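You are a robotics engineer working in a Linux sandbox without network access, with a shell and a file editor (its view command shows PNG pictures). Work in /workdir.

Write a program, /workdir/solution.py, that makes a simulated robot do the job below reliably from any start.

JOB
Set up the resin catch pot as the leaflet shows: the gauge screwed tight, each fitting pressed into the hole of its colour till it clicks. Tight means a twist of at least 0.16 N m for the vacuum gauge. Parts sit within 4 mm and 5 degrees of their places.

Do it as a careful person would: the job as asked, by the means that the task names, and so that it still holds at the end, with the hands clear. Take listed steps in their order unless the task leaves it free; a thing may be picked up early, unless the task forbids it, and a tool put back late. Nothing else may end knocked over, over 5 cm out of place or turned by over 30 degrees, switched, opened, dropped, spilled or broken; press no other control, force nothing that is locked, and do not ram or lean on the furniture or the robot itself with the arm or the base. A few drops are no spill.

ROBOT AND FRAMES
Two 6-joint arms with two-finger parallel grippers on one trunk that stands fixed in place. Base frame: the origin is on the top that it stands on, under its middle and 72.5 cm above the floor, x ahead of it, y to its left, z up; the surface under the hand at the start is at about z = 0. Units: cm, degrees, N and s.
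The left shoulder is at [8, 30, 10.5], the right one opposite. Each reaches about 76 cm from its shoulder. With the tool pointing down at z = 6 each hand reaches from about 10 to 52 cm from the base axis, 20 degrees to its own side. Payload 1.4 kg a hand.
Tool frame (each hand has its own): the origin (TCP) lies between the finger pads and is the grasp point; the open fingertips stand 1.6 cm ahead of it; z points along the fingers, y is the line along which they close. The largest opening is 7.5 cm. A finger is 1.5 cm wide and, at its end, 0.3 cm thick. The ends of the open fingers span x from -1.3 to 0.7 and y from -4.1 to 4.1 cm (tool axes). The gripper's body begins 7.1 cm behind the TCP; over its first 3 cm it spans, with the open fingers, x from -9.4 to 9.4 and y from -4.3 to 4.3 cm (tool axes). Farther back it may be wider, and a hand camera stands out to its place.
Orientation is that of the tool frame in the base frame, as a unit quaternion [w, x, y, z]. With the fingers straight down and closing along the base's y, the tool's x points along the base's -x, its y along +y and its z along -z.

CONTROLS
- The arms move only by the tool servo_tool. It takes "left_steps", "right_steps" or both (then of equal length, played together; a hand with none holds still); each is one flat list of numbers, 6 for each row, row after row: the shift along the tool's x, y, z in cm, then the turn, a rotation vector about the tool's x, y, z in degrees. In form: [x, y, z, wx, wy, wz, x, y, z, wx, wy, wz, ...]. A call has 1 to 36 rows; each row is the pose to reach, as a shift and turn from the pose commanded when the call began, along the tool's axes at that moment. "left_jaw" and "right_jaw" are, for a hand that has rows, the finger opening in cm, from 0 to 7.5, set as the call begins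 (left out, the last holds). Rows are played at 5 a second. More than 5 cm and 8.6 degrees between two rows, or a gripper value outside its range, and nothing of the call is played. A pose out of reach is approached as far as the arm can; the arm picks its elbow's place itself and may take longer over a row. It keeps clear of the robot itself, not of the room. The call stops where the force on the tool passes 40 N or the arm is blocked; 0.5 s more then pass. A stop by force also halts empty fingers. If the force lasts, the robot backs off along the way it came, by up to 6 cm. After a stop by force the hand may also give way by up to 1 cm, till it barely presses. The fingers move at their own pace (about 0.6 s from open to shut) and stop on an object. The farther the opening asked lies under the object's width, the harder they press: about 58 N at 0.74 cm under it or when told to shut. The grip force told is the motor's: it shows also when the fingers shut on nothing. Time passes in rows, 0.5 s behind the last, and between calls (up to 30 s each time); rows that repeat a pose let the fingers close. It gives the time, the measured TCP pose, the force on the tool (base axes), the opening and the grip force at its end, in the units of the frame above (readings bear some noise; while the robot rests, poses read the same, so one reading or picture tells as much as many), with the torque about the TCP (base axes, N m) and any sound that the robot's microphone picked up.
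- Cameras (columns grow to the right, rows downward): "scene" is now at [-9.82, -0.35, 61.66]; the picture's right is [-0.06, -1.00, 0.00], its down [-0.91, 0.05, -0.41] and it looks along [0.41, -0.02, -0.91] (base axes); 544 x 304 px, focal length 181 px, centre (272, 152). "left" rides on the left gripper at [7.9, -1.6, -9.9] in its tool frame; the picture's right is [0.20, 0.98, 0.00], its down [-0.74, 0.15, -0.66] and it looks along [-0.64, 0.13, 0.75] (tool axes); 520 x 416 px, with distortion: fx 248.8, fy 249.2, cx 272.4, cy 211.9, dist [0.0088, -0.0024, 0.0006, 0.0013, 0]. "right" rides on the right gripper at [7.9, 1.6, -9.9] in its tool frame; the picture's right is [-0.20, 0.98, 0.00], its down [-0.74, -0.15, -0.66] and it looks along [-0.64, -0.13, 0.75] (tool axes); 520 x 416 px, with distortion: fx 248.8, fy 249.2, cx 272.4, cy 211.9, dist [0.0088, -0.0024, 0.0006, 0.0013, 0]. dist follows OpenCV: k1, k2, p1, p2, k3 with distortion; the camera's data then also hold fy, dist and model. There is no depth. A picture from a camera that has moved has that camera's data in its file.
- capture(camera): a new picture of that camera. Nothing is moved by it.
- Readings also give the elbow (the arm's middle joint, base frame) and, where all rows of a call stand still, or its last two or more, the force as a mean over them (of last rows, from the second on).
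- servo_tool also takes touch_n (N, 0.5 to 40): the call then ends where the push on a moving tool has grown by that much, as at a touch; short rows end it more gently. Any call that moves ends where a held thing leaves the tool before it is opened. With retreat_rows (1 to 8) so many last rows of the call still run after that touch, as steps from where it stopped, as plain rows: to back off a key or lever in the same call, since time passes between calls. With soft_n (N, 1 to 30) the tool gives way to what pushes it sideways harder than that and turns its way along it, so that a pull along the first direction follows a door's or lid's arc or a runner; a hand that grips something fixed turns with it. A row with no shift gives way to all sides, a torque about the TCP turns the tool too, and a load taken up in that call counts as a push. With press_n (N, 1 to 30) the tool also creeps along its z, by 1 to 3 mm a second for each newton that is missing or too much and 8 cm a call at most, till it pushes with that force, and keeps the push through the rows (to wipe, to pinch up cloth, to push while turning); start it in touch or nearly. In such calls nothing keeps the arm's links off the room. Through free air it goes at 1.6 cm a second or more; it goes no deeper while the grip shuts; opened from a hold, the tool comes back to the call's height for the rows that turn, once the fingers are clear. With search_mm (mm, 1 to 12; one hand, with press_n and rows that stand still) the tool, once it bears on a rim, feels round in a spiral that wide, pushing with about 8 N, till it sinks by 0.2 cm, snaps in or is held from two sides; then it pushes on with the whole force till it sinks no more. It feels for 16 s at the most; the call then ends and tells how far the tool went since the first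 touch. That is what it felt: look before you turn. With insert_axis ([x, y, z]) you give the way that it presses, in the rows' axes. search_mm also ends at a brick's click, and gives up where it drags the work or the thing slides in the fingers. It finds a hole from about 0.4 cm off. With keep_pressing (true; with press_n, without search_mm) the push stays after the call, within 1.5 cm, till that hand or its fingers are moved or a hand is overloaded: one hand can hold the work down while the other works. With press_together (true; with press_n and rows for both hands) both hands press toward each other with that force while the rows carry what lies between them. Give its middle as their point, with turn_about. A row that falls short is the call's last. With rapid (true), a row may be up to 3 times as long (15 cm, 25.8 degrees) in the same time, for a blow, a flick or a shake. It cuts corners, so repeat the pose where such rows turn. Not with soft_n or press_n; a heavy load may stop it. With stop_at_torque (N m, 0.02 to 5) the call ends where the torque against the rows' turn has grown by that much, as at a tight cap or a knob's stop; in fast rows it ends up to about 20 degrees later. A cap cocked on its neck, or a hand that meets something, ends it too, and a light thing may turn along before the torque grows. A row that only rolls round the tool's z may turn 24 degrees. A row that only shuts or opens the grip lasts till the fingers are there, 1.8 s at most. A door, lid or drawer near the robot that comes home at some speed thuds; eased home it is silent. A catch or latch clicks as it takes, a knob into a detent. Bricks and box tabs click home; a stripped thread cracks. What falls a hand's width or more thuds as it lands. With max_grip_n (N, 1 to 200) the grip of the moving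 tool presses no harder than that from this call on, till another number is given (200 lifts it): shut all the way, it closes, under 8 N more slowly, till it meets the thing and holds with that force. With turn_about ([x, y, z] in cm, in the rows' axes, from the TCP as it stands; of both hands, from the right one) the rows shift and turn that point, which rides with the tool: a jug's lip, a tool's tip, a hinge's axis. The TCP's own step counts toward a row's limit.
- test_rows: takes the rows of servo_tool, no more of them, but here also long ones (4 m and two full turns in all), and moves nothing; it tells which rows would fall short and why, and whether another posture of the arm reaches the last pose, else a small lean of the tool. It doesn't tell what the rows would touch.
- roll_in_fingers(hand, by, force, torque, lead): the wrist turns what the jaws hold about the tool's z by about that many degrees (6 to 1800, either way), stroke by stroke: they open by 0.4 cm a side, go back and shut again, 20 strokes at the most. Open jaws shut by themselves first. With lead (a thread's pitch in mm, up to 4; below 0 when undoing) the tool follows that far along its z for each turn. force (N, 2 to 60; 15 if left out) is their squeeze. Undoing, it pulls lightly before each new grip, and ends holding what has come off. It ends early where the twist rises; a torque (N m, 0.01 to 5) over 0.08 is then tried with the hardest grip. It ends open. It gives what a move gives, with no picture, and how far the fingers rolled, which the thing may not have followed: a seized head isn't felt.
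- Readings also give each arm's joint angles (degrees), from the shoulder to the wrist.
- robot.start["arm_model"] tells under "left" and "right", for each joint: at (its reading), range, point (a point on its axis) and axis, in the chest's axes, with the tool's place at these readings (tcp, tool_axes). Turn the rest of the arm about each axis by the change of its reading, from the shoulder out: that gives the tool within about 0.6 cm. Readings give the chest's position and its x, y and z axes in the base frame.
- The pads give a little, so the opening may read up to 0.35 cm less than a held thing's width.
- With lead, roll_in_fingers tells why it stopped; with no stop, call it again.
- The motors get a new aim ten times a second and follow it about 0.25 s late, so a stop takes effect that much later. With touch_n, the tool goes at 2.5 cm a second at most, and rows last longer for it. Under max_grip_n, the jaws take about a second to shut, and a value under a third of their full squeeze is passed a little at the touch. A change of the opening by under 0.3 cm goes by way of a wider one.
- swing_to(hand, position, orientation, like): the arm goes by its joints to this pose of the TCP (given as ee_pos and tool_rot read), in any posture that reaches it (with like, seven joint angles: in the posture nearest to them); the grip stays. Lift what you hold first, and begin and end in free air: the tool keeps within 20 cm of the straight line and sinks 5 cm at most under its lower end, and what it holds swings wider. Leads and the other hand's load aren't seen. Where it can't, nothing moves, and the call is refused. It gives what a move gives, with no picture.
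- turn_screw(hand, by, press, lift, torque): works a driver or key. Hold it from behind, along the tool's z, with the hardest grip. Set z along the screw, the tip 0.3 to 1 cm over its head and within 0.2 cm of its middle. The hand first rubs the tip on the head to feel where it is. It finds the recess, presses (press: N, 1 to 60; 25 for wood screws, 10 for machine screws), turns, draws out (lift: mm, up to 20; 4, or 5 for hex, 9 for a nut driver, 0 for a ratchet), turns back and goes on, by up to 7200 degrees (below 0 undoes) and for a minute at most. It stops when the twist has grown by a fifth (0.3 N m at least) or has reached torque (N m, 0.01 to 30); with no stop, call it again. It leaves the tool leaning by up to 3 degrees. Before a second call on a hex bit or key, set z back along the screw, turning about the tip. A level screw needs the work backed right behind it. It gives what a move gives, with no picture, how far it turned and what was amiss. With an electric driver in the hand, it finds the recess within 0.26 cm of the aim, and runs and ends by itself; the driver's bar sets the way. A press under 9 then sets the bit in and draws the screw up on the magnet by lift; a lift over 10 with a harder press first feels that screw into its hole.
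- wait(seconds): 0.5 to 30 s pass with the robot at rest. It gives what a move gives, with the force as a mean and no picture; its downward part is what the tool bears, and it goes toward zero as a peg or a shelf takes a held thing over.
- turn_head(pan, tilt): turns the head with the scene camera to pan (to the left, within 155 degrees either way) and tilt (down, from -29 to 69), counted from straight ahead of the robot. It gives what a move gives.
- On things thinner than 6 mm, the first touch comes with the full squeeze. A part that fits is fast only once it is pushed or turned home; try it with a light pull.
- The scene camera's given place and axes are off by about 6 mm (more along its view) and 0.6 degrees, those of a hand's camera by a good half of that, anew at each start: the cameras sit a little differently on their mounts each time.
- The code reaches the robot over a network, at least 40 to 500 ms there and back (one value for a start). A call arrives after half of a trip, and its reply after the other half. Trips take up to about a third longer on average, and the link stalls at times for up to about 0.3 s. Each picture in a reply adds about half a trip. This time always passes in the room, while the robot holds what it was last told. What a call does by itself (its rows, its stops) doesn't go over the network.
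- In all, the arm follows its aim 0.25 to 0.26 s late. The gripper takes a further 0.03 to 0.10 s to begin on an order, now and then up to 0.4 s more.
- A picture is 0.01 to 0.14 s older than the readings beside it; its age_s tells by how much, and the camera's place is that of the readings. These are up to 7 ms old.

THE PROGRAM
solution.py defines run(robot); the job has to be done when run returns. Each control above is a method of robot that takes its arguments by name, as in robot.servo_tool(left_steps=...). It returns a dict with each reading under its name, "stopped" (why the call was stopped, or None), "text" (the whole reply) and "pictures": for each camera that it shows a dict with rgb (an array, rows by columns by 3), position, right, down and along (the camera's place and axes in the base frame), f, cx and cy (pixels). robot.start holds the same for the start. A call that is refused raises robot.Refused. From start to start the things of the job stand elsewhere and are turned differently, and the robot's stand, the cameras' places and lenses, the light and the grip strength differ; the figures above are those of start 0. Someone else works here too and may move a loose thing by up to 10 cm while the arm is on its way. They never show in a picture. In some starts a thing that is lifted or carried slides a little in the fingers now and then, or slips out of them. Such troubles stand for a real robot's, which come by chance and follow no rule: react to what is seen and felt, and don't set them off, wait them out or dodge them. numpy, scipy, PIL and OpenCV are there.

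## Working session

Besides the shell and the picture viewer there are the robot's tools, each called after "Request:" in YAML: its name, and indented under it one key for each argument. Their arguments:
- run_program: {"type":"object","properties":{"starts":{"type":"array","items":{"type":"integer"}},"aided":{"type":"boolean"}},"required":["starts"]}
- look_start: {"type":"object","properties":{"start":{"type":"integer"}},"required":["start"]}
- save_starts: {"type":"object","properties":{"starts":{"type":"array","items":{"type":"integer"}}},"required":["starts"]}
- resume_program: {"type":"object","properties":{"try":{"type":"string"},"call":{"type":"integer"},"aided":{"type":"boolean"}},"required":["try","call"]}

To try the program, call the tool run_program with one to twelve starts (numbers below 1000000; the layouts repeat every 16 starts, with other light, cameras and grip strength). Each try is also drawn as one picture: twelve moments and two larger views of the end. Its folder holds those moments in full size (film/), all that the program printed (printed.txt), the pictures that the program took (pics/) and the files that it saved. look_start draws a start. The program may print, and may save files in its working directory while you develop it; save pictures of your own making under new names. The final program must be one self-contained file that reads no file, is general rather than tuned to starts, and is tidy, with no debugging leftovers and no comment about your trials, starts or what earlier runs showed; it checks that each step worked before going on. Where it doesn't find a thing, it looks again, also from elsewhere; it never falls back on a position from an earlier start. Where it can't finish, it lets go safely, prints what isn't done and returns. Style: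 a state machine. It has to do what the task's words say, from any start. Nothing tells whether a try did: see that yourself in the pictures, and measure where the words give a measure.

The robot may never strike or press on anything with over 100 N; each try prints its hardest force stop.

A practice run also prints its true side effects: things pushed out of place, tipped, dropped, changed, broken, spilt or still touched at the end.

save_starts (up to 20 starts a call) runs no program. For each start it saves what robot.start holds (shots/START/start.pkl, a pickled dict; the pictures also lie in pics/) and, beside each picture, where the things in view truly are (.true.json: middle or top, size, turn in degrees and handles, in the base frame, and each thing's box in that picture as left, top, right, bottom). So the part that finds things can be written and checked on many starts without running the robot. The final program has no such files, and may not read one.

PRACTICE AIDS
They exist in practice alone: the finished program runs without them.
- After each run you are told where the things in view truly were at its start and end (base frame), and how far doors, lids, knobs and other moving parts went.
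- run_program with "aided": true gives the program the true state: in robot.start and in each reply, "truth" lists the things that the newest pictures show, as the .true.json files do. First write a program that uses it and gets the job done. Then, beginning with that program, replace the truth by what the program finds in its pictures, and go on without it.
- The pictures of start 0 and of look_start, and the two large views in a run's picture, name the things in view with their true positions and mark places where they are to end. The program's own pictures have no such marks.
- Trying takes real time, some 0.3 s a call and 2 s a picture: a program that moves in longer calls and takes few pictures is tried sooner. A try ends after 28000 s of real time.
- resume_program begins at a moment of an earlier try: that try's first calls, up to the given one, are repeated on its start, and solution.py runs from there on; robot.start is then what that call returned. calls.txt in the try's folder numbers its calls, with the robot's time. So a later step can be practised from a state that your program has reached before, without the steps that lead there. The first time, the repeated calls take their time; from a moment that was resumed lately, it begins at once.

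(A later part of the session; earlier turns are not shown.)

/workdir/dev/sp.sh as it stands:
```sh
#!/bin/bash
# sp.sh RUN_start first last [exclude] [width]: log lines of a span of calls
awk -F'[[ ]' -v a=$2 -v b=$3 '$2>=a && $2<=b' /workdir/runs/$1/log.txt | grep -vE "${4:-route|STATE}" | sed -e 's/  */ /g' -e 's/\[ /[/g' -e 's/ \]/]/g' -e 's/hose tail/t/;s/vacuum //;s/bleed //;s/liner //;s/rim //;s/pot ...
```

```bash
cd /workdir && cat src/55_bench.py src/65_skills.py
```

```text
# ---------------------------------------------------------------- what stands where

POSTS = [((0.0, 0.0), 5.0, 60.0),       # place, radius and height of the mast and of the arms' feet
         ((6.0, 30.0), 7.5, 16.5), ((6.0, -30.0), 7.5, 16.5)]
MAT_COLOUR = np.array([0.92, 1.0, 1.07])
SEEN, FOUND, SURE = 0.4, 0.6, 0.7       # shares of its edges by which a thing is still there, found, beyond doubt


def leaflet_heights(cloud, grid):
    """The leaflet and the wall behind it as heights over the table, from the points that were seen on them."""
    cloud = cloud[(cloud[:, 2] > 1.5) & (cloud[:, 0] > 35) & (np.abs(cloud[:, 1]) < 42)]
    heights = np.zeros(grid.shape[:2])
    if len(cloud) < 30:
        return heights
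    terms = np.column_stack([np.ones(len(cloud)), cloud[:, 1:]])
    trios = np.random.default_rng(0).integers(len(cloud), size=(300, 3))
    planes = (np.linalg.pinv(terms[trios]) @ cloud[trios, :1])[..., 0]
    agree = (np.abs(planes @ terms.T - cloud[:, 0]) < 0.5) & (planes[:, 2:] > 0.2) & (planes[:, 2:] < 1.2)
    sheet = agree[agree.sum(1).argmax()]
    if sheet.sum() >= 20:
        foot, slant, lean = np.linalg.lstsq(terms[sheet], cloud[sheet, 0], rcond=None)[0]
        along = np.sort(cloud[sheet, 1])
        ends = np.searchsorted(along, along + 41)
        first = (ends - np.arange(len(along))).argmax()
        right, left = along[first + 1], along[ends[first] - 2]
        border = np.clip(41.3 - (left - right), 1.0, 3.0)
        rise = (grid[..., 0] + 0.4 - foot - slant * grid[..., 1]) / lean
        heights = np.clip(rise, 0, 27.5) * (grid[..., 1] > right - border) * (grid[..., 1] < left + border)
        behind = cloud[~sheet & (cloud[:, 0] > foot + 15), 0]
        if len(behind) >= 10:
            heights[grid[..., 0] > np.median(behind) - 1] = 40
    return heights


class Bench:
    """The poses of the job's things, and a map of all else that stands on the table."""
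    CELL = 0.6

    def __init__(self):
        self.arms = []
        self.things, self.placed = {}, set()
        self.screwed = 0.0      # by how much the gauge has been turned in
        self.pot_views, self.label_seen = [], False
        self.balance = {}
        self.grid = table_grid(self.CELL)
        self.heights = self.field = self.mat_ends = None

    def from_things(self, points, skip=(), most=6.0):
        """Distance of points from the nearest of the job's things."""
        gap = np.full(points.shape[:-1], most)
        for name, pose in self.things.items():
            if name not in skip:
                shape = SHAPES[name]
                near = norm(points - pose.at(shape.middle), axis=-1) < most + np.hypot(shape.radius, shape.height / 2)
                gap[near] = np.minimum(gap[near], shape.distance(pose.local(points[near])))
        return gap

    def from_fixtures(self, points):
        """Distance of points from the mapped surroundings and the robot's own posts."""
        cells = np.moveaxis((points - self.grid[0, 0]) / self.CELL, -1, 0)
        gap = ndimage.map_coordinates(self.field, cells, order=1, mode="nearest")
        for place, radius, height in POSTS:
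            gap = np.minimum(gap, np.maximum(norm(points[..., :2] - place, axis=-1) - radius, points[..., 2] - height))
        return gap

    def set_heights(self, heights):
        filled = np.arange(0, 34, self.CELL) < heights[..., None]
        outside, within = ndimage.distance_transform_edt(~filled), ndimage.distance_transform_edt(filled)
        self.heights, self.field = heights, np.where(filled, 0.5 - within, outside - 0.5) * self.CELL

    def chart_room(self, views, cloud):
        """Takes each camera's colour cast from the mat, finds its ends, and maps the tall surroundings."""
        middle = self.grid[(np.abs(self.grid[..., 0] - 28) < 20) & (np.abs(self.grid[..., 1]) < 32)][None]
        for side in {view.side for view in views}:
            colours = 1.0 + np.vstack([sample(view.rgb, view.project(middle))[view.frames(view.project(middle))]
                                       for view in views if view.side == side])
            self.balance[side] = MAT_COLOUR / np.median(colours / colours[:, 1:2], 0)
        strips = self.grid[0, (self.bare_votes(views, 0.0)[10:80] >= 2).mean(0) > 0.45, 1]
        self.mat_ends = np.r_[strips, -30].min(), np.r_[strips, 30].max()
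        unknown = (self.grid[..., 1] < self.mat_ends[0] - 3) | np.isin(self.grid[..., 1], self.grid[0, [0, -1], 1])
        self.set_heights(np.maximum(leaflet_heights(cloud, self.grid), 5.0 * unknown))

    def bare_votes(self, views, height):
        """How many views see the bare mat through each cell of the map at a height."""
        votes = 0
        for view in views:
            pixels = view.project(self.grid + height * UP)
            votes += view.frames(pixels) & (sample(cv2.erode(view.tints["bare"], np.ones((3, 3))), pixels) > 128)
        return votes

    def chart_clutter(self, views):
        """Maps whatever else hides the bare mat from all sides."""
        solid, heights = np.ones(self.heights.shape, bool), np.zeros(self.heights.shape)
        for height in np.arange(0.0, 9.0):
            solid &= self.from_things(self.grid + height * UP) > 0.7
        for height in np.arange(1, 5) * self.CELL:
            covered = ndimage.median_filter(self.bare_votes(views, height), 3) < 2
            solid = ndimage.binary_opening(solid & covered, np.ones((3, 3)))
            heights[solid] = height + self.CELL / 2
        self.set_heights(np.maximum(self.heights * (self.from_things(self.grid + 2 * UP) > 1.5), heights))

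    def screened(self, point, eyes, skip):
        """From which places a point is hidden by things or surroundings."""
        line = point + (eyes - point)[:, None] * np.linspace(0.1, 0.9, 15)[:, None]
        return (np.minimum(self.from_things(line, skip, 1.0), self.from_fixtures(line) + 0.5) < 0.6).any(1)

    def put(self, name, pose):
        """Notes a thing's pose; what sits on it goes along."""
        for part in self.placed:
            if SEATS[part][0] == name:
                self.put(part, pose @ self.things[name].inverse @ self.things[part])
        self.things[name] = pose

    def home(self, name):
        support, seat = SEATS[name]
        return Pose(self.things[support].at(seat), rot_z(heading(self.things[support].R[:, 0])))

    def sits(self, name):
        miss = self.things[name].p - self.home(name).p
        return norm(miss[:2]) < 0.45 and miss[2] < 0.3 and angle_between(self.things[name].R[:, 2], UP) < 4.5

    def sunk(self, name):
        """How far a thing has to rise to be out of the pot."""
        place = self.things[name].p - self.things[POT].p
        return max(POT_RIM - place[2], 0) if norm(place[:2]) < 6 else 0.0

    def landmark(self, name):
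        """What a thing is found by: a covered pot by its cover."""
        return next((part for part in (LID, SEAL) if name == POT and part in self.placed), name)

    def along_with(self, name):
        """A thing and all that moves with it."""
        return {name, *self.placed} if name == POT else {name}

    def read_label(self, views):
        """Lines the pot's pose up with its label, from all views that show the pot where it stands now."""
        pot = self.things[POT]
        self.pot_views = [view for view in self.pot_views + views if share_in_place(POT, pot, view) > SEEN]
        facing, ends = label_heading(pot, self.pot_views)
        self.put(POT, Pose(pot.p, rot_z(facing + 180)))
        self.label_seen = ends > 0.65
        log("label", wrapped(facing + 90), ends, len(self.pot_views), "true", (true_now(POT) or [0] * 3)[2])  #DBG

    def guesses(self, name, views, near=None):
        """Yields the ways in which a loose thing's landmark may rest, at the likeliest of the free spots first."""
        grid, mark = table_grid(FINE), self.landmark(name)
        if mark != name:
            grid[..., 2] = self.things[mark].p[2]
        elif name != POT and POT in self.things:
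            top = POT_RIM - 0.3 if name in (SEAL, LID) else POT_FLOOR
            if LID in self.placed:
                top = self.things[LID].p[2] + LID_FACE
            grid[norm((grid - self.things[POT].p)[..., :2], axis=-1) < 7, 2] = top
        free = ((self.from_things(grid + 1.3 * UP, self.along_with(name)) > 0.9)
                & (self.from_fixtures(grid + 2 * UP) > -1.5) & (grid[..., 1] > self.mat_ends[0] - 2)
                & (near is None or norm((grid - near)[..., :2], axis=-1) < 13))
        return guesses(mark, views, grid, free)

    def leads(self, name, views):
        """The likeliest places of a thing."""
        return [starts[0].p for starts in itertools.islice(self.guesses(name, views), 3)]

    def find(self, name, views, near=None, least=FOUND):
        """Searches views for a thing, near a place or all over, and notes its pose; tells whether it was found."""
        mark, found, best = self.landmark(name), None, least
        for starts in itertools.islice(self.guesses(name, views, near), 5 if near is None else 3):
            close = best_views(mark, starts[0], views, 3)
            if sum(view.side is not None for view in close) >= 2:
                pose, share = identify(mark, starts, close)
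                if share > best and self.from_things(pose.at(SHAPES[mark].middle)[None], self.along_with(name)) > 0.4:
                    found, best = pose, share
                if best > SURE:
                    break
        if found is None:
            return False
        if mark != name:
            found = found @ self.things[mark].inverse @ self.things[name]
        self.put(name, found)
        if name == POT and mark != LID:
            self.read_label(views)
        own = SHAPES[name].distance(found.local(self.grid + np.arange(1.0, 4)[:, None, None, None] * UP)).min(0) < 0.9
        self.set_heights(self.heights * ~own)
        log("found", name, best, found.p, truly(name, found))  #DBG
        return True

    def moved(self, view):
        """The loose things that a view fails to show at their places."""
        shares = {name: share_in_place(name, pose, view)
                  for name, pose in self.things.items() if name not in self.placed}
        log("moved?", {name[-8:]: round(float(share), 2) for name, share in shares.items()})  #DBG
        return [name for name, share in shares.items() if share < 0.3]
# ---------------------------------------------------------------- taking and putting

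def sight(bench, name, views, reach=0.8, weight=None):
    """Brings the pose of a resting thing up to date."""
    known, yaws = bench.things[name], (0, -20, 20, -40) if name == LID else (0,)
    for used, span, yaw in [(views, reach, 0)] + [(views[:1], 2 * reach, yaw) for yaw in yaws]:
        prior = known.turned(rot_z(yaw), known.p)
        trust = resting(name, prior, span / 3) if weight is None else weight
        pose, shares = fit_pose(SHAPES[name], used, prior, trust, span)
        log("sight", name, pose.p - known.p, turn_of(pose.R @ known.R.T), shares, truly(name, pose))  #DBG
        if not shares[0] < SEEN:
            bench.put(name, pose)
            return pose
    raise Lost(name)


def holds_well(arm):
    """Whether the fingers stand as far apart as the held thing is wide."""
    width = HANDLING[arm.load.name].width
    return abs(arm.width + 0.15 - width) < 0.35 + 0.12 * width


def check_load(arm):
    """Looks how the held thing sits between the fingers; gives the view."""
    name = arm.load.name
    if arm.width < 0.4:
        arm.lose_load()
    if not holds_well(arm):
        raise Setback(f"the {name} has shifted in the fingers")
    view = arm.look()
    prior, closing = view.tool @ arm.load.pose, view.tool.R[:, 1]
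    squash = np.eye(3) + (name == CUP) * ((arm.width + 0.15) / HANDLING[CUP].width - 1) * np.outer(closing, closing)
    slips = [(0.0, 0), (0.6, 0)] + (name == LID) * [(0.6, -8), (0.6, 8)]
    starts = [Pose(prior.p - slid * UP, rot_z(yaw) @ prior.R) for slid, yaw in slips]
    fits = [fit_pose(SHAPES[name], [view], prior, pinched(name, view.tool, prior), 0.5, start, squash)
            for start in starts]
    pose = max(fits, key=lambda fit: fit[1][0] - 0.1 * norm(fit[0].p - prior.p))[0]
    shares = [fit[1] for fit in fits if fit[0] is pose][0]  #DBG
    log("in hand", name, pose.p - prior.p, turn_of(view.tool.R.T @ pose.R @ arm.load.pose.R.T), shares, arm.width, truly(name, pose))  #DBG
    _KEEP.setdefault("held", []).append((len(_REC), name, arm.load.pose.p, arm.load.pose.R))  #DBG
    arm.load.pose, arm.bench.things[name] = view.tool.inverse @ pose, pose
    return view


def grip(arm, load):
    """Shuts the fingers on a resting thing, and opens them again if they haven't got it."""
    handling = HANDLING[load.name]
    arm.set_jaw(0.0, handling.force)
    arm.load = load
    log("grip", arm.width, arm.squeeze)  #DBG
    if not holds_well(arm):
        arm.load = None
        arm.set_jaw(handling.opening)
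        raise Setback(f"the fingers have missed the {load.name}")


def take(arm, name, grasp):
    """Comes down on a thing, with a fresh look on the way, and grips it."""
    bench = arm.bench
    rise = hover_height(name, bench.things[name], bench.things[name] @ grasp) * UP
    arm.travel((bench.things[name] @ grasp).shifted(rise), HANDLING[name].opening)
    above = arm.look()
    goal = sight(bench, name, [above]) @ grasp
    arm.move(goal.shifted(rise - 1.8 * UP), 1.0)
    arm.settle(goal.shifted(rise - 1.8 * UP), within=(0.3, 0.3, 1.0), tries=2)
    arm.move(goal.shifted(0.15 * UP), 0.8)
    goal = sight(bench, name, [arm.look(), above], 0.4) @ grasp
    if arm.settle(goal, within=0.17, tries=4) > 0.45:
        raise Setback(f"the fingers do not get round the {name}")
    tool = arm.pose
    grip(arm, Load(name, (tool.inverse @ bench.things[name]).shifted(-tool.local(goal.p) * [0, 1, 0])))


def best_spin(arm, seat, rise):
    """The turn about its axis with which the held thing is easiest to bring down on a seat."""
    name = arm.load.name
    costs = awkwardness(arm, name, seat, arm.load.pose.inverse[None], HANDLING[name].width + RELEASE, rise, 1.0)[0]
    if name != LID and np.isinf(costs.min()):
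        raise Setback(f"the {name} is held too awkwardly")
    return SPINS[0 if name == LID else costs.argmin()]


def let_go(arm):
    """Takes the push off and opens the fingers just clear of the thing."""
    load = arm.load
    with suppress(Setback):
        arm.relax()
    arm.load = None
    if load.name not in arm.bench.placed:
        arm.bench.put(load.name, arm.pose @ load.pose)
    arm.set_jaw(max(HANDLING[load.name].width, arm.width) + RELEASE)


def set_down(arm, seat):
    """Puts the held thing on the table."""
    name, seat = arm.load.name, seat @ best_spin(arm, seat, 3.0)

    def above(height):
        return (seat @ arm.load.pose.inverse).shifted(height * UP)

    arm.travel(above(3.0))
    arm.move(above(1.4), 0.7)
    if holds_well(arm):
        check_load(arm)
    ready = arm.before_dip(above(-0.2), 0.7)
    arm.move(ready.shifted(0.1 * UP), 0.4)
    arm.settle(ready, arm.load.pose.p, 0.3, 3)
    arm.dip(arm.pose.p[2] - above(0.0).p[2])
    arm.dip(0.4, 0.5 + HANDLING[name].weight)
    let_go(arm)
    arm.lift(5.0)


def lower(arm):
    """Takes the held thing straight down till it meets what lies below, and lets it go there."""
    pose, depth = arm.pose, 0.0
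    while True:
        q = arm.errors.readings_for(pose.shifted(-(depth + 0.25) * UP))
        if joint_room(q) < 0.5 or clearances(arm, q[None], arm.width, [arm.load.name], arm.load).min() < 0:
            break
        depth += 0.25
    with suppress(Setback):
        arm.move(pose.shifted(-depth * UP), 0.6)
    if arm.load:
        let_go(arm)
    arm.lift(5.0)


def beside(arm, pose):
    """A pose next to one over the pot, on the roomier side, in which the held lid does not hide the seal."""
    def room(pose):
        q = arm.errors.readings_for(pose)
        return -9.0 if joint_room(q) < 2 else clearances(arm, q[None], arm.width, [POT, SEAL, LID], arm.load).min()

    return max((pose.shifted(side * level(heading(pose.R[:, 1]))) for side in (-7.0, 7.0)), key=room)


def insert(arm):
    """Lowers the held thing into its seat with a light push; where it stays on the edge it is tried anew.

    The camera judges least well how far off the seat is. An error in that shows as a wrong height of
    a part that stands on the edge, and is allowed for in the next try.
    """
    bench, name = arm.bench, arm.load.name
    handling, support = HANDLING[name], SEATS[name][0]
    spin, entry = best_spin(arm, bench.home(name), handling.depth + 2.8), min(handling.depth, 1.12)

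    def above(height):
        return (bench.home(name) @ spin @ arm.load.pose.inverse).shifted(height * UP)

    hover = above(handling.depth + 2.8)
    arm.travel(beside(arm, hover) if name == LID else hover)
    first = check_load(arm)
    sight(bench, support, [first])
    arm.move(above(handling.depth + 0.8), 0.6)
    second = check_load(arm)
    sight(bench, support, [second, first], 0.4)
    ray, error = bench.home(name).p + entry * UP - second.pose.p, 0.0
    for trial in (0.0, 0.0, 0.0, 0.18, -0.18, 0.36, -0.36):
        ready = arm.before_dip(above(0.4 * entry), 0.6 * entry + 0.55).shifted((trial - error) * level(heading(ray)))
        if np.any(np.array(arm.pose.gap(ready)) > (1.0, 2.5)):
            arm.move(ready.shifted(0.2 * UP), 0.8)
        arm.settle(ready, arm.load.pose.p)
        arm.dip(arm.pose.p[2] - above(handling.slack).p[2])
        for push in (5.0, 11.0) if name in HOLES else (1.5 + handling.weight,):
            arm.dip(0.3, push)
            if arm.clicked:
                log("down", name, "click", relative(name, bench))  #DBG
                return
            sight(bench, support, [check_load(arm), first], 0.4)
            miss = bench.things[name].p - bench.home(name).p
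            log("down", name, miss, arm.force, relative(name, bench))  #DBG
            if miss[2] < handling.slack + 0.27 and norm(miss[:2]) < 0.7:
                return
            if miss[2] > entry - 0.15:
                break
        if support == LID:
            error = np.clip(0.8 * (miss[2] - entry) * norm(ray[:2]) / -ray[2], -0.4, 0.4)
        arm.relax()
        arm.dip(miss[2] - entry - 0.6)
    raise Setback(f"the {name} does not go into its place")


def press_in(arm):
    """Pushes the held fitting ever harder till it clicks, as long as it stays upright."""
    start = arm.pose
    for force in range(8, 27, 3):
        if arm.clicked or norm((arm.pose.p - start.p)[:2]) > 0.45:
            break
        arm.press(force)
        log("press", force, arm.pose.p - start.p, arm.force, relative(arm.load.name, arm.bench))  #DBG


# ---------------------------------------------------------------- turning the gauge

TIGHT = 0.4                 # N m, well over what is asked, since the twist is felt through the wrist's friction
THREAD_TURN, THREAD_DEPTH = 1080.0, 0.4


class Wrench:
    """A hand round the gauge's body that turns it stroke by stroke; angles count anticlockwise from above."""

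    def __init__(self, bench):
        self.bench, self.axis, self.angle = bench, bench.things[GAUGE], 0.0
        self.lags = []          # by how much the wrist has trailed its aim after each turn
        holds, leans, costs = grasps(GAUGE)
        choices = []
        for arm, lean in itertools.product(bench.arms, (15, 20, 25, 30, 35)):
            hold = holds[np.argmin(np.abs(leans - lean) + costs)]
            able = np.isfinite(awkwardness(arm, GAUGE, self.axis, hold[None], HANDLING[GAUGE].opening, 0.5)[0])
            room = ndimage.distance_transform_cdt(np.tile(able, 3))[len(able):-len(able)]
            half_stroke = 15.0 * min(room.max() - 1, 5)
            choices.append((min(room.max(), 6) - lean / 8, arm, SPINS[room.argmax()] @ hold, half_stroke))
        _, self.arm, self.hold, self.half_stroke = max(choices, key=lambda choice: choice[0])
        log("wrench", self.arm.side, self.half_stroke, angle_between(self.hold.R[:, 2], -UP))  #DBG
        if self.half_stroke < 20:
            raise Setback("no hand has room to turn the gauge")

    def at(self, angles):
        return self.axis @ Pose(np.zeros(3), rot_z(angles)) @ self.hold

    def look(self):
        """Notes where lid and gauge are; gives how far the gauge is down its thread and the turn that the lid lacks."""
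        bench, view = self.bench, self.arm.look()
        lid = sight(bench, LID, [view], 1.2)
        bench.put(GAUGE, bench.home(GAUGE).shifted(-THREAD_DEPTH * np.clip(bench.screwed / THREAD_TURN, 0, 1) * UP))
        self.axis = Pose(sight(bench, GAUGE, [view], 0.6, ON_ITS_AXIS).p, self.axis.R)
        return bench.home(GAUGE).p[2] - self.axis.p[2], turn_of(bench.home(LID).R @ lid.R.T)[2]

    def come_down(self):
        self.arm.travel(self.at(0.0).shifted(4.5 * UP), HANDLING[GAUGE].opening)
        self.look()
        self.arm.move(self.at(0.0), 1.0)

    def swing(self, end, push=0.0):
        angles, self.angle = np.linspace(self.angle, end, 4 + int(abs(end - self.angle) / 7))[1:], end
        self.arm.follow(self.arm.errors.readings_for(self.at(angles)), push)

    def take_hold(self, angle):
        self.swing(angle)
        self.arm.settle(self.at(angle), within=(0.12, 0.12, 0.3), tries=3)
        grip(self.arm, Load(GAUGE, self.hold.inverse))

    def turn(self, by, push):
        """Turns the gauge, with a new hold at the end of a stroke; gives the twist beyond that of free running."""
        arm, way = self.arm, np.sign(by)
        if arm.load and abs(self.angle + by) > self.half_stroke + 1:
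            let_go(self.arm)
        if not arm.load:
            self.take_hold(-way * self.half_stroke)
        if arm.push != push:
            arm.press(push)
        self.swing(self.angle + by, push)
        self.lags.append(way * (arm.aim - arm.q)[5])
        log("turn", self.angle, STIFFNESS[5] * self.lags[-1], arm.torque[2], arm.force[2], relative(GAUGE, self.bench), true_now(POT)[2])  #DBG
        return STIFFNESS[5] * (self.lags[-1] - np.median(self.lags + [1.0] * 3))

    def tighten(self):
        """Turns the gauge home, in ever shorter steps and bearing down ever harder, so that the lid stays put."""
        bench, twist = self.bench, 0.0
        while twist < TIGHT:
            if bench.screwed > 1.4 * THREAD_TURN:
                let_go(self.arm)
                bench.placed.remove(GAUGE)
                bench.screwed = 0.0
                raise Setback("the gauge's thread does not take")
            if twist > 0.15 or 0 <= bench.screwed - THREAD_TURN < 60:
                step, push = 2.5, 22.0
            elif bench.screwed > 0.92 * THREAD_TURN:
                step, push = 7.0, 18.0
            else:
                step, push = 25.0, 12.0
            twist = self.turn(-step, push)
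            bench.screwed += step
        let_go(self.arm)

    def undo(self):
        while self.bench.screwed > -50:
            self.turn(25, 12.0)
            self.bench.screwed -= 25
        self.bench.screwed = 0.0
        let_go(self.arm)

    def turn_lid(self, by):
        """Turns the lid by the tight gauge, with its weight taken off the seal."""
        by = np.clip(by, -2 * self.half_stroke, 2 * self.half_stroke)
        self.take_hold(-by / 2)
        self.arm.dip(-0.16, -HANDLING[LID].weight)
        self.swing(by / 2, self.arm.push)
        let_go(self.arm)
        self.bench.put(LID, self.bench.things[LID].turned(rot_z(by), self.axis.p))
```

```bash
cd /workdir && dev/sp.sh 024_start122 100 300 | cut -c1-220 | head -150
```

```text
102 sight seal [.04 .12 .06] [.17 -.12 -.] [.8] | true-mine [.1 -.01 -.02] tilt 0/0
102 placed seal [.04 .12 .06] .21 | TRUE [-. .1 -.] tilt 0 yaw 62 sup -123
103 moved? {'atch pot': .68, 'lid': .76, 'um gauge': 1.17, 'ed valve': .82, 'ose tail': 1.0}
105 label -124.0 .98 1 true -123.51
105 plan lid left lean 22.5 bite .3 cost 3.37 home
107 sight lid [-.03 .02 -.06] [.01 . .01] [.04] | true-mine [.01 -.01 .18] tilt 0/0
107 sight lid [.04 .08 -.09] [.03 .02 .07] [.03] | true-mine [-.05 -.08 .21] tilt 0/0
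107 sight lid [-.07 .02 -.1] [-.02 .03 -20.54] [.04] | true-mine [.05 -.02 .22] tilt 0/0
107 sight lid [-.02 -.05 -.05] [-. -.03 19.88] [.05] | true-mine [. .05 .18] tilt 0/0
107 sight lid [-. -.11 .01] [-.02 -. -45.29] [.05] | true-mine [-.01 .11 .11] tilt 0/0
107 SETBACK the lid is not where it was
109 moved? {'atch pot': .73, 'lid': .85, 'um gauge': 1.18, 'ed valve': .84, 'ose tail': .99}
115 identify lid [45.27 -7.01 1.64] [-. . 1.] [.93 .93 .76] [.91]
115 found lid .91 [45.27 -7.01 .02] | true-mine [.07 -.04 .06] tilt 0/0
116 moved? {'atch pot': .76, 'lid': 1.0, 'um gauge': nan, 'ed valve': .78, 'ose tail': 1.0}
116 plan lid left lean 22.5 bite .3 cost 3.35 home
119 sight lid [.21 -.41 .11] [.05 .1 .09] [.92] | true-mine [-.15 .37 -.06] tilt 0/0
120 settle [.09 .02 .58 -.32 -.26 -.03] [.42 1.54 -.3 -.59 .85 -.11]
122 sight lid [. .04 .13] [-.04 -.13 .14] [.89 .93] | true-mine [-.15 .32 -.19] tilt 0/0
122 settle [-.17 .2 -.04 .17 .1 .13] [.38 -3.07 1.68 -1.45 -.86 -.]
123 settle [-.1 .16 -.25 .16 .07 .1] [.13 -.31 -.1 1.18 -.02 -.11]
124 settle [-.15 .15 -.13 .16 .28 .04] [.03 -2.59 .99 -1.03 .82 -.]
125 settle [-.01 .05 -.4 .07 .08 .03] [.02 -.29 .04 .76 .18 -.09]
126 settle [.02 .01 -.18 -.1 -.07 .01] [-. 1.96 -.52 -.09 1.04 -.01]
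127 grip 2.47 53.8
129 in hand lid [-.12 -.02 -.31] [.15 .3 -.05] [.91] 2.47 | true-mine [-.68 .85 -.67] tilt 2/1
131 in hand lid [-.02 .04 .04] [.01 -.03 .04] [.92] 2.47 | true-mine [.33 -.05 .38] tilt 1/2
131 sight seal [-.47 .51 -.06] [.01 -.03 .] [.93] | true-mine [.48 -.39 .04] tilt 0/0
133 in hand lid [-.01 .02 .02] [.05 -.02 -.01] [.91] 2.47 | true-mine [.07 -. .03] tilt 1/1
133 sight seal [. . .] [. . .] [nan nan] | true-mine [.48 -.39 .04] tilt 0/0
134 settle [-.03 -.04 .05 -.36 -.43 -.06] [-.11 -2.17 .46 -1.86 -.35 -.05]
137 in hand lid [-.03 .07 .03] [.07 1. -.16] [.91] 2.47 | true-mine [.08 -.1 .19] tilt 1/1
137 sight seal [. . .] [. . .] [nan nan] | true-mine [.48 -.39 .04] tilt 0/0
137 down lid [.08 .13 .45] [-2.9 .6 3.5] | TRUE [-.31 .49 .59] tilt 1 yaw 0 sup -123
139 settle [-.13 -.18 -.03 -1.47 -.82 .09] [.37 -2.32 -.31 -.97 -.37 -.45]
140 settle [-.06 -.04 .24 -.81 -.52 .18] [.06 -2.39 .69 -2.01 -1.36 -.11]
141 settle [-.04 -.01 .21 -.71 -.53 .2] [-. -2.09 -.64 -.75 -1.3 -.01]
144 in hand lid [-.06 .12 .03] [.35 2.04 -.41] [.9] 2.48 | true-mine [.1 -.06 .17] tilt 2/2
144 sight seal [. . .] [. . .] [nan nan] | true-mine [.48 -.39 .04] tilt 0/0
144 down lid [.14 .13 .37] [-2.1 1.2 2.9] | TRUE [-.21 .49 .49] tilt 2 yaw 0 sup -123
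147 settle [-.08 -.16 .11 -.58 -.09 -.27] [.39 -1.87 .1 -1.67 -1.79 -.17]
148 settle [-.08 -.11 .08 -.47 -.12 -.23] [.01 -1.8 -.61 -.85 -1.65 -.02]
149 settle [-.06 -.03 .08 -.26 -.18 -.15] [.05 -1.94 -.69 -.75 -1.63 -.02]
152 in hand lid [-.03 .08 .01] [.11 1.44 -.32] [.91] 2.48 | true-mine [.15 -.15 .21] tilt 1/1
152 sight seal [. . .] [. . .] [nan nan] | true-mine [.48 -.39 .04] tilt 0/0
152 down lid [.11 .19 .43] [-1.7 1.1 3.6] | TRUE [-.21 .49 .59] tilt 1 yaw 0 sup -123
154 settle [.12 -.54 .21 -1.85 -1.02 -.49] [.32 -2.14 .23 -1.14 -.41 -.65]
155 settle [-.25 -.06 .07 -.74 -.31 -.25] [.07 -1.86 -.63 -1.64 -1.73 -.]
156 settle [.03 -.15 .12 -.93 -.91 -.22] [.15 -1.97 -.67 .05 -1.68 -.12]
157 settle [-.09 -.02 -.05 -.51 -.46 -.13] [-.06 -1.92 -.63 -1.93 -1.64 .08]
158 settle [.19 -.1 .08 -.66 -1.09 -.11] [-.03 -.56 -.82 .03 -1.29 -.1]
159 settle [-.07 -.04 -.06 -.52 -.47 -.15] [-.12 -1.63 -.52 -2.07 -.57 .08]
160 settle [-.01 .01 .17 -.5 -.86 -.09] [-.01 .37 -.89 -.67 -1.26 -.02]
163 in hand lid [-.03 .15 .03] [-.34 2.62 -.31] [.91] 2.48 | true-mine [.22 -.17 .16] tilt 3/3
163 sight seal [. .02 .] [. -. .] [. nan] | true-mine [.47 -.41 .03] tilt 0/0
163 sight seal [.01 .02 .] [. -. .] [.] | true-mine [.47 -.41 .03] tilt 0/0
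163 SETBACK the seal is not where it was
168 in hand lid [.03 -.02 -.01] [.01 -.47 .07] [.92] 2.48 | true-mine [.06 .07 -.35] tilt 0/0
169 settle [.1 -.12 .07 -.21 -.36 -.07] [-.37 -3.43 .37 -2.63 1.04 .8]
175 moved? {'atch pot': .74, 'lid': .85, 'um gauge': 1.14, 'ed valve': .85, 'ose tail': .99}
181 identify seal [28.99 13.8 8.28] [. . 1.] [.84 .87 .88] [.86]
181 label -126.0 .97 4 true -123.51
181 found pot .86 [29.52 13.56 -.03] | true-mine [-.34 .17 .11] tilt 0/0
182 moved? {'atch pot': .86, 'lid': .75, 'um gauge': 1.18, 'ed valve': .87, 'ose tail': 1.0}
188 identify lid [45.27 -6.8 1.66] [-. . 1.] [.93 .92 .76] [.91]
188 found lid .91 [45.27 -6.8 .03] | true-mine [.07 -.05 .04] tilt 0/0
189 moved? {'atch pot': .8, 'lid': .99, 'um gauge': nan, 'ed valve': .76, 'ose tail': 1.0}
189 plan lid left lean 22.5 bite .3 cost 3.31 home
192 sight lid [.41 -.52 .14] [.06 .08 -.02] [.92] | true-mine [-.34 .47 -.1] tilt 0/0
193 settle [.03 .06 1.03 -.25 -.75 .08] [-.42 .89 -.02 -.52 1.37 -.04]
194 settle [.07 -.01 -.5 .47 .06 .05] [-.08 -2.36 .41 .28 1.1 -.]
196 sight lid [-.14 .18 .04] [.14 .06 .11] [.89 .89] | true-mine [-.21 .3 -.14] tilt 0/0
196 settle [-.21 .2 -.21 .59 .4 .16] [-.12 -1.85 -.51 -.23 1.1 .15]
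197 settle [-.14 .18 .02 .52 .06 .13] [-.08 1.6 -.35 1.54 .3 -.15]
198 settle [.05 -.03 .24 -.05 -.38 .09] [.04 -.48 -.62 1.28 .94 -.01]
199 settle [.04 -.03 -.09 .22 -.13 .15] [-.08 -2.35 -.54 -.06 .1 .11]
200 grip 2.54 53.8
202 in hand lid [-.07 -.08 .1] [.03 -.22 -.05] [.89] 2.54 | true-mine [-.84 .94 -1.04] tilt 2/1
204 in hand lid [-.02 .02 .02] [-.01 -.05 .04] [.89] 2.54 | true-mine [.8 -.28 .97] tilt 1/1
204 sight seal [-.94 .87 -.13] [.07 -.02 .] [.77] | true-mine [.95 -1.1 .15] tilt 0/0
206 in hand lid [-.01 .01 .02] [.06 .01 .01] [.9] 2.54 | true-mine [.11 .01 -.04] tilt 1/1
206 sight seal [.02 -.03 .] [. -. .] [.1 nan] | true-mine [.93 -1.06 .15] tilt 0/0
206 sight seal [.03 -.03 .] [. -. .] [.12] | true-mine [.92 -1.06 .15] tilt 0/0
206 SETBACK the seal is not where it was
211 in hand lid [-. -. .01] [.03 -.22 .01] [.89] 2.54 | true-mine [-.17 .24 -.32] tilt 1/0
212 settle [.07 -.06 .08 -.34 -.4 .04] [.01 -4.07 1.31 -2.73 .13 -.82]
218 moved? {'atch pot': .54, 'lid': .65, 'um gauge': 1.18, 'ed valve': .85, 'ose tail': .99}
224 identify seal [29.19 13.94 8.27] [-. -. 1.] [.86 .78 .9] [.83]
224 label -121.0 .22 5 true -123.51
224 found pot .83 [31.04 13.56 .09] | true-mine [-1.84 .18 -.01] tilt 0/0
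225 moved? {'atch pot': .47, 'lid': .77, 'um gauge': 1.12, 'ed valve': .85, 'ose tail': .99}
231 identify lid [45.11 -6.59 1.66] [. . 1.] [.94 .92 .76] [.91]
231 found lid .91 [45.11 -6.59 .04] | true-mine [.12 -.06 .04] tilt 0/0
232 moved? {'atch pot': .55, 'lid': nan, 'um gauge': nan, 'ed valve': .79, 'ose tail': 1.0}
235 label -148.0 .01 3 true -123.51
237 label -165.0 .0 3 true -123.51
240 label 46.0 .0 4 true -123.51
242 label -7.0 .52 5 true -123.51
244 label 11.0 .02 4 true -123.51
246 label 50.0 .73 5 true -123.51
246 plan lid left lean 27.5 bite .3 cost 5.15 home
249 sight lid [.3 -.45 .1] [-.04 .08 -.13] [.94] | true-mine [-.18 .39 -.06] tilt 0/0
250 settle [-.19 .03 .12 .04 .28 -.04] [-.43 1.36 .97 -1.05 -1.14 .93]
252 sight lid [-.07 .09 .16] [-.11 -.04 -.11] [.9 .94] | true-mine [-.1 .3 -.22] tilt 0/0
252 settle [-.45 .15 .18 -.21 .42 -.24] [-.29 -3.4 1.97 -1.42 -.45 .22]
253 settle [.05 -.11 .07 -.18 -.24 -.22] [-.04 -2.14 -.18 .34 -1.19 -.25]
254 grip 2.54 54.1
256 in hand lid [-.09 .03 .01] [-.14 -.01 -.1] [.9] 2.54 | true-mine [-.33 .52 -.11] tilt 0/0
258 in hand lid [-.02 -.02 .02] [-.08 -.03 -.03] [.85] 2.54 | true-mine [.06 -.1 .04] tilt 0/0
258 sight seal [-.11 .19 .03] [.02 .01 -.] [.03] | true-mine [-2.92 1.56 -.01] tilt 0/0
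258 sight seal [-.82 .88 .11] [.07 .01 -.] [.09] | true-mine [-2.2 .87 -.08] tilt 0/0
258 SETBACK the seal is not where it was
263 in hand lid [-.01 .02 .01] [.06 -.03 .] [.89] 2.54 | true-mine [-.24 .33 -.34] tilt 1/1
264 settle [.04 -.11 .1 -.29 -.24 .09] [.05 -3.72 .66 -2.26 -1.38 .96]
270 moved? {'atch pot': .61, 'lid': .91, 'um gauge': 1.17, 'ed valve': .85, 'ose tail': .99}
276 identify seal [28.95 13.82 8.3] [. . 1.] [.77 .78 .9] [.78]
276 label -130.0 .18 7 true -123.51
276 found pot .79 [30.78 13.42 .12] | true-mine [-1.59 .3 -.04] tilt 0/0
277 moved? {'atch pot': .53, 'lid': .76, 'um gauge': 1.14, 'ed valve': .87, 'ose tail': .99}
288 identify lid [44.86 -6.4 1.54] [. . 1.] [.92 .89 .92] [.91]
288 found lid .91 [44.85 -6.4 -.08] | true-mine [.26 .04 .16] tilt 0/0
289 moved? {'atch pot': .67, 'lid': nan, 'um gauge': nan, 'ed valve': .86, 'ose tail': 1.0}
289 plan lid left lean 22.5 bite .3 cost 3.14 home
291 sight lid [.26 -.23 .07] [.01 .01 .06] [.93] | true-mine [.01 .28 .09] tilt 0/0
292 settle [-.09 .05 .32 -.14 .07 -.22] [.19 1.22 .78 -1.03 -.31 .58]
294 sight lid [.04 .02 .22] [-.03 -.28 .13] [.9 .91] | true-mine [-.02 .25 -.13] tilt 0/0
294 settle [-.11 .09 .05 .02 .04 .39] [-.06 -2.67 1. -1.15 -.97 -.42]
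295 grip 2.54 54.2
297 in hand lid [-.06 -.1 .12] [.14 -.01 -.05] [.9] 2.54 | true-mine [-.02 .3 -.09] tilt 0/0
299 in hand lid [-.01 .01 .] [-.01 .05 -.01] [.9] 2.54 | true-mine [.04 -.01 -.03] tilt 1/1
299 sight seal [-.53 -1.05 .06] [-.04 -.01 -.] [.65] | true-mine [.11 .01 -.06] tilt 0/0
```

```bash
cd /workdir && cat src/20_arm.py
```

```text
# ---------------------------------------------------------------- moving an arm

STIFFNESS = np.radians([80.0, 80, 80, 10, 10, 10])      # N m for a degree that a joint trails its aim
FRICTION = np.array([0.53, 0.58, 0.58, 0.2, 0.165, 0.15])       # N m, without load
LOAD_FRICTION = np.array([0.0, 0.17, 0.14, 0.0, 0.0, 0.0])      # as a share of a joint's load
SHOULDER = np.eye(6)[1]
PARKED = np.array([-48.0, -20, 10, -25, 0, 0])
WIDE = 7.5
FINGER_TIP = np.array([0.4, 0.0, 1.6])


def between(stations, step):
    """Joint angles along straight legs through some stations, at most a step apart."""
    legs = [np.linspace(a, b, 2 + int(np.abs(b - a).max() / step))[1:] for a, b in zip(stations, stations[1:])]
    return np.vstack([stations[0]] + legs)


@dataclass
class Load:
    """A held thing and its pose in the tool frame."""
    name: str
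    pose: Pose


class Arm:
    """One arm, moved by true poses. Its aim leads each joint by as much as friction holds it back."""

    def __init__(self, robot, side, bench):
        self.robot, self.side, self.bench = robot, side, bench
        bench.arms.append(self)
        self.base = arm_base(side)
        self.mirror = np.where([1, 0, 0, 0, 1, 1], -SIDE[side], 1.0)      # takes over postures of the right arm
        self.errors = ArmErrors(side)
        self.drive = np.zeros(6)        # the way that each joint last turned
        self.clicked = False
        self.load = None
        self.push = 0.0
        self.q = None
        self.read(robot.start)
        self.target, self.aim, self.aim_known = self.q, self.q, False
        self.told_mount = forward(side, self.q).inverse @ told_pose(robot.start["pictures"][side])

    def note(self, q):
        if self.q is not None:
            self.drive = np.clip(self.drive + (q - self.q) / 0.2, -1, 1)
        self.q = q

    def read(self, reply):
        sign, angles = SIDE[self.side], reply[self.side + "_joint angles"]
        q = np.array([-sign * angles[0], angles[1], angles[3] - 90, angles[4] - 90,
                      sign * (angles[5] - 90), sign * angles[6]])
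        place = forward(self.side, q).p
        self.note(q + np.linalg.pinv(jacobian(self.side, q, place)[:3]) @ (reply[self.side + "_ee_pos"] - place))
        self.width = reply[self.side + "_width"]
        self.squeeze = reply[self.side + "_finger_force"]  #DBG
        self.force = np.array(reply[self.side + "_wrist_force"])  #DBG
        self.torque = np.array(reply[self.side + "_wrist_torque"])  #DBG
        self.clicked |= re.search("heard:.*(snap|click)", reply["text"]) is not None

    @property
    def pose(self):
        return self.errors.tool(self.q, self.drive)

    @property
    def mount(self):
        return self.errors.mount(self.told_mount)

    @property
    def parked(self):
        return np.abs(self.q - PARKED * self.mirror).max() < 6

    def limbs(self, q):
        """Points along the arm's links."""
        hand, joints, _ = chain(self.side, q)
        return between([*joints[1:5], hand.p], 3.0)

    def look(self):
        """Takes a picture; the camera's place in it is also the freshest reading of the joints."""
        picture = self.robot.capture(camera=self.side)["pictures"][self.side]
        now, before = told_pose(picture) @ self.told_mount.inverse, forward(self.side, self.q)
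        change = np.r_[now.p - before.p, turn_of(now.R @ before.R.T)]
        self.note(self.q + np.linalg.pinv(jacobian(self.side, self.q, before.p), 0.005) @ change)
        return View(picture, self.bench, self)

    def fix_aim(self):
        """Gives the motors an absolute aim, from which later rows can be counted. Needs free air."""
        aim = np.clip(self.aim, LOWEST + 2, HIGHEST - 2)
        pose = forward(self.side, aim)
        self.read(self.robot.swing_to(hand=self.side, position=pose.p.tolist(),
                                      orientation=np.roll(Rotation.from_matrix(pose.R).as_quat(), 1).tolist()))
        self.aim, self.aim_known = aim, True

    def play(self, aims, jaw=None, **options):
        """Plays a list of joint aims as rows of servo_tool."""
        rows = [self.aim]
        for aim in np.clip(aims, LOWEST, HIGHEST):
            far, turn = forward(self.side, rows[-1]).gap(forward(self.side, aim))
            rows += list(np.linspace(rows[-1], aim, 2 + int(max(far / 4.6, turn / 8.0)))[1:])
        for first in range(1, len(rows), 36):
            batch = np.array(rows[first:first + 36])
            start, poses = forward(self.side, self.aim), forward(self.side, batch)
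            steps = np.hstack([start.local(poses.p), turn_of(start.R.T @ poses.R)])
            arguments = {self.side + "_steps": steps.ravel().tolist(), **options}
            if jaw is not None:
                arguments[self.side + "_jaw"] = float(np.clip(jaw, 0, WIDE))
            reply = self.robot.servo_tool(**arguments)
            self.read(reply)
            self.aim = batch[-1]
            if reply["stopped"] or "out of reach" in reply["text"]:
                for arm in self.bench.arms:
                    arm.aim, arm.target, arm.aim_known, arm.push = arm.q, arm.q, False, 0.0
                if self.load and "left the tool" in reply["text"]:
                    self.lose_load()
                raise Setback(f"the {self.side} arm was stopped: {reply['stopped'] or 'out of reach'}")

    def lose_load(self):
        """Notes where the held thing was last, and reports it lost."""
        load, self.load = self.load, None
        if load.name not in self.bench.placed:
            self.bench.things[load.name] = self.pose @ load.pose
        raise Lost(load.name)

    def aim_for(self, q, ways, push):
        """The aim at which the joints, with the hand pushing down, are on the verge of turning these ways."""
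        true = q + self.errors.joint_errors(q, 0.0, self.errors.values)
        point = forward(self.side, true).at(self.load.pose.p if self.load else FINGER_TIP)
        lifting = (HANDLING[self.load.name].weight if self.load else 0.0) - push
        own, outer = weight_torques(self.side, q), np.degrees(jacobian(self.side, true, point)[2]) * lifting / 100
        return q + (outer - 0.05 * own + ways * (FRICTION + LOAD_FRICTION * np.abs(outer - own))) / STIFFNESS

    def follow(self, path, push=0.0, **options):
        """Takes the joints along a list of readings, to end pushing down with a force."""
        path = np.vstack([self.q, path])
        if np.isnan(path).any():
            raise Setback(f"the {self.side} arm cannot reach that far")
        ways, aims, busy = np.zeros(6), [], np.ptp(path, axis=0) > 0.15
        for q, step, force in zip(path[1:], np.diff(path, axis=0), np.linspace(self.push, push, len(path))[1:]):
            ways = busy * np.clip(ways + step / 0.1, -1, 1)
            aims.append(self.aim_for(q, ways, force))
        self.target, self.push = path[-1], push
        self.play(aims + aims[-1:], **options)
        self.drive = np.where((path[-1] - path[len(path) // 2]) * ways > 0.6, ways, self.drive)
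        _KEEP.setdefault("lag", []).append((self.side, self.q, self.aim, ways, self.q - path[0], True, len(path) - 1, self.load and self.load.name, path[-1], push, len(_REC)))  #DBG

    def path_to(self, goal, speed):
        """Readings along the straight way to a pose, at about speed cm a row and easing in and out."""
        start = self.pose
        far, turn = start.gap(goal)
        count = 1 + int(1.3 * max(far / speed, turn / (2.3 * speed)))
        even = np.arange(1, count + 1) / count
        path = self.errors.readings_for(start.toward(goal, even - 0.08 * np.sin(2 * np.pi * even)), self.drive)
        last_step = path[-1] - (path[-3] if count > 2 else self.q)
        path[-1] = self.errors.readings_for(goal, np.clip(self.drive + last_step / 0.2, -1, 1))
        return path

    def move(self, goal, speed):
        self.follow(self.path_to(goal, speed))

    def dip(self, depth, push=0.0):
        """Goes down by the shoulder alone, so that friction keeps the other joints, and with them the hand, in line."""
        turn = depth / -jacobian(self.side, self.q, self.pose.p)[2, 1]
        shares = np.linspace(0, 1, 4 + int(abs(depth) / 0.25 + abs(push - self.push) / 4))[1:]
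        self.follow(np.where(SHOULDER, self.q, self.target) + np.outer(shares * turn, SHOULDER), push)

    def before_dip(self, pose, depth):
        """The pose from which a dip by some depth ends in the given one."""
        _, places, axes = chain(self.side, self.q)
        return pose.turned(rotation(axes[1] * depth / jacobian(self.side, self.q, pose.p)[2, 1]), places[1])

    def press(self, force):
        self.dip(0.16, force)

    def relax(self):
        """Takes all push and twist off the hand where it is."""
        self.follow([self.q] * (2 + int(self.push / 6)))

    def lift(self, height):
        """Goes straight up by a height, or as far as the arm can."""
        pose = self.pose
        for part in np.arange(height, 0.4, -0.5):
            q = self.errors.readings_for(pose.shifted(part * UP))
            if joint_room(q) > 0.5 and q[2] > STRETCHED - 4:
                return self.move(pose.shifted(part * UP), 0.4 + part / 5)

    def sweep(self, *stations, **options):
        """Goes briskly through a list of joint readings, all joints evenly."""
        dense = between([self.q, *stations], 1.0)
        poses = forward(self.side, dense)
        turns = norm(turn_of(poses.R[1:] @ poses.R[:-1].transpose(0, 2, 1)), axis=1)
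        effort = np.r_[0, np.cumsum(np.maximum(norm(np.diff(poses.p, axis=0), axis=1) / 4.0, turns / 7.2))]
        count = 3 + int(effort[-1])
        pace = np.cumsum(np.minimum(np.minimum(np.arange(count), np.arange(count)[::-1]) + 1, 3))
        reached = np.r_[pace, pace[-1]] / pace[-1] * effort[-1]
        self.follow(np.column_stack([np.interp(reached, effort, joint) for joint in dense.T]), **options)

    def travel(self, goal, jaw=None):
        """Goes round all that is known to stand in the way, to a pose or to joint readings."""
        q = self.errors.readings_for(goal) if isinstance(goal, Pose) else goal
        if joint_room(q) < 0:
            raise Setback(f"the {self.side} arm cannot reach that far")
        self.sweep(*route(self, q, self.width if jaw is None else max(jaw, self.width)), jaw=jaw)

    def settle(self, goal, point=(0, 0, 0), within=(0.08, 0.08, 0.3), tries=6):
        """Nudges the joints till a point of the tool frame is where the goal pose has it; gives the distance left.

        The foot and the elbow move in jerks, so small corrections are left to the other joints.
        """
        weights, urge = np.array([1, 1, 1, 0.05, 0.05, 0.05]), np.zeros(6)
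        for left in range(tries, -1, -1):
            pose, self.target = self.pose, self.q
            miss = np.r_[goal.at(point) - pose.at(point), turn_of(goal.R @ pose.R.T)]
            log("settle", miss, self.aim - self.q)  #DBG
            if left == 0 or norm(miss[:3] / within) < 1 and norm(miss[3:]) < 1.6:
                return norm(miss[:3])
            slope = weights[:, None] * jacobian(self.side, self.q, pose.at(point))
            step = np.ones(6)
            for least in (0.0, [0.3, 0, 0.9, 0, 0, 0.6], 0.09):
                slope = slope * (np.abs(step) >= least)
                step = np.linalg.solve(slope.T @ slope + 1e-4 * np.eye(6), slope.T @ (weights * miss))
            before, ways = self.q, np.sign(step) * (np.abs(step) > 0.05)
            nudge = ways * (np.maximum(np.abs(step), 0.16) + np.maximum(ways * urge, 0))
            self.follow(before + np.outer([0.3, 0.7, 1.0], nudge))
            urge = np.where(ways * (self.q - before) < 0.4 * np.abs(step), urge + 0.2 * ways, 0.0)

    def set_jaw(self, width, grip=200.0):
        self.play([self.aim] * (7 if grip < 200 else 3), jaw=width, max_grip_n=grip)
```

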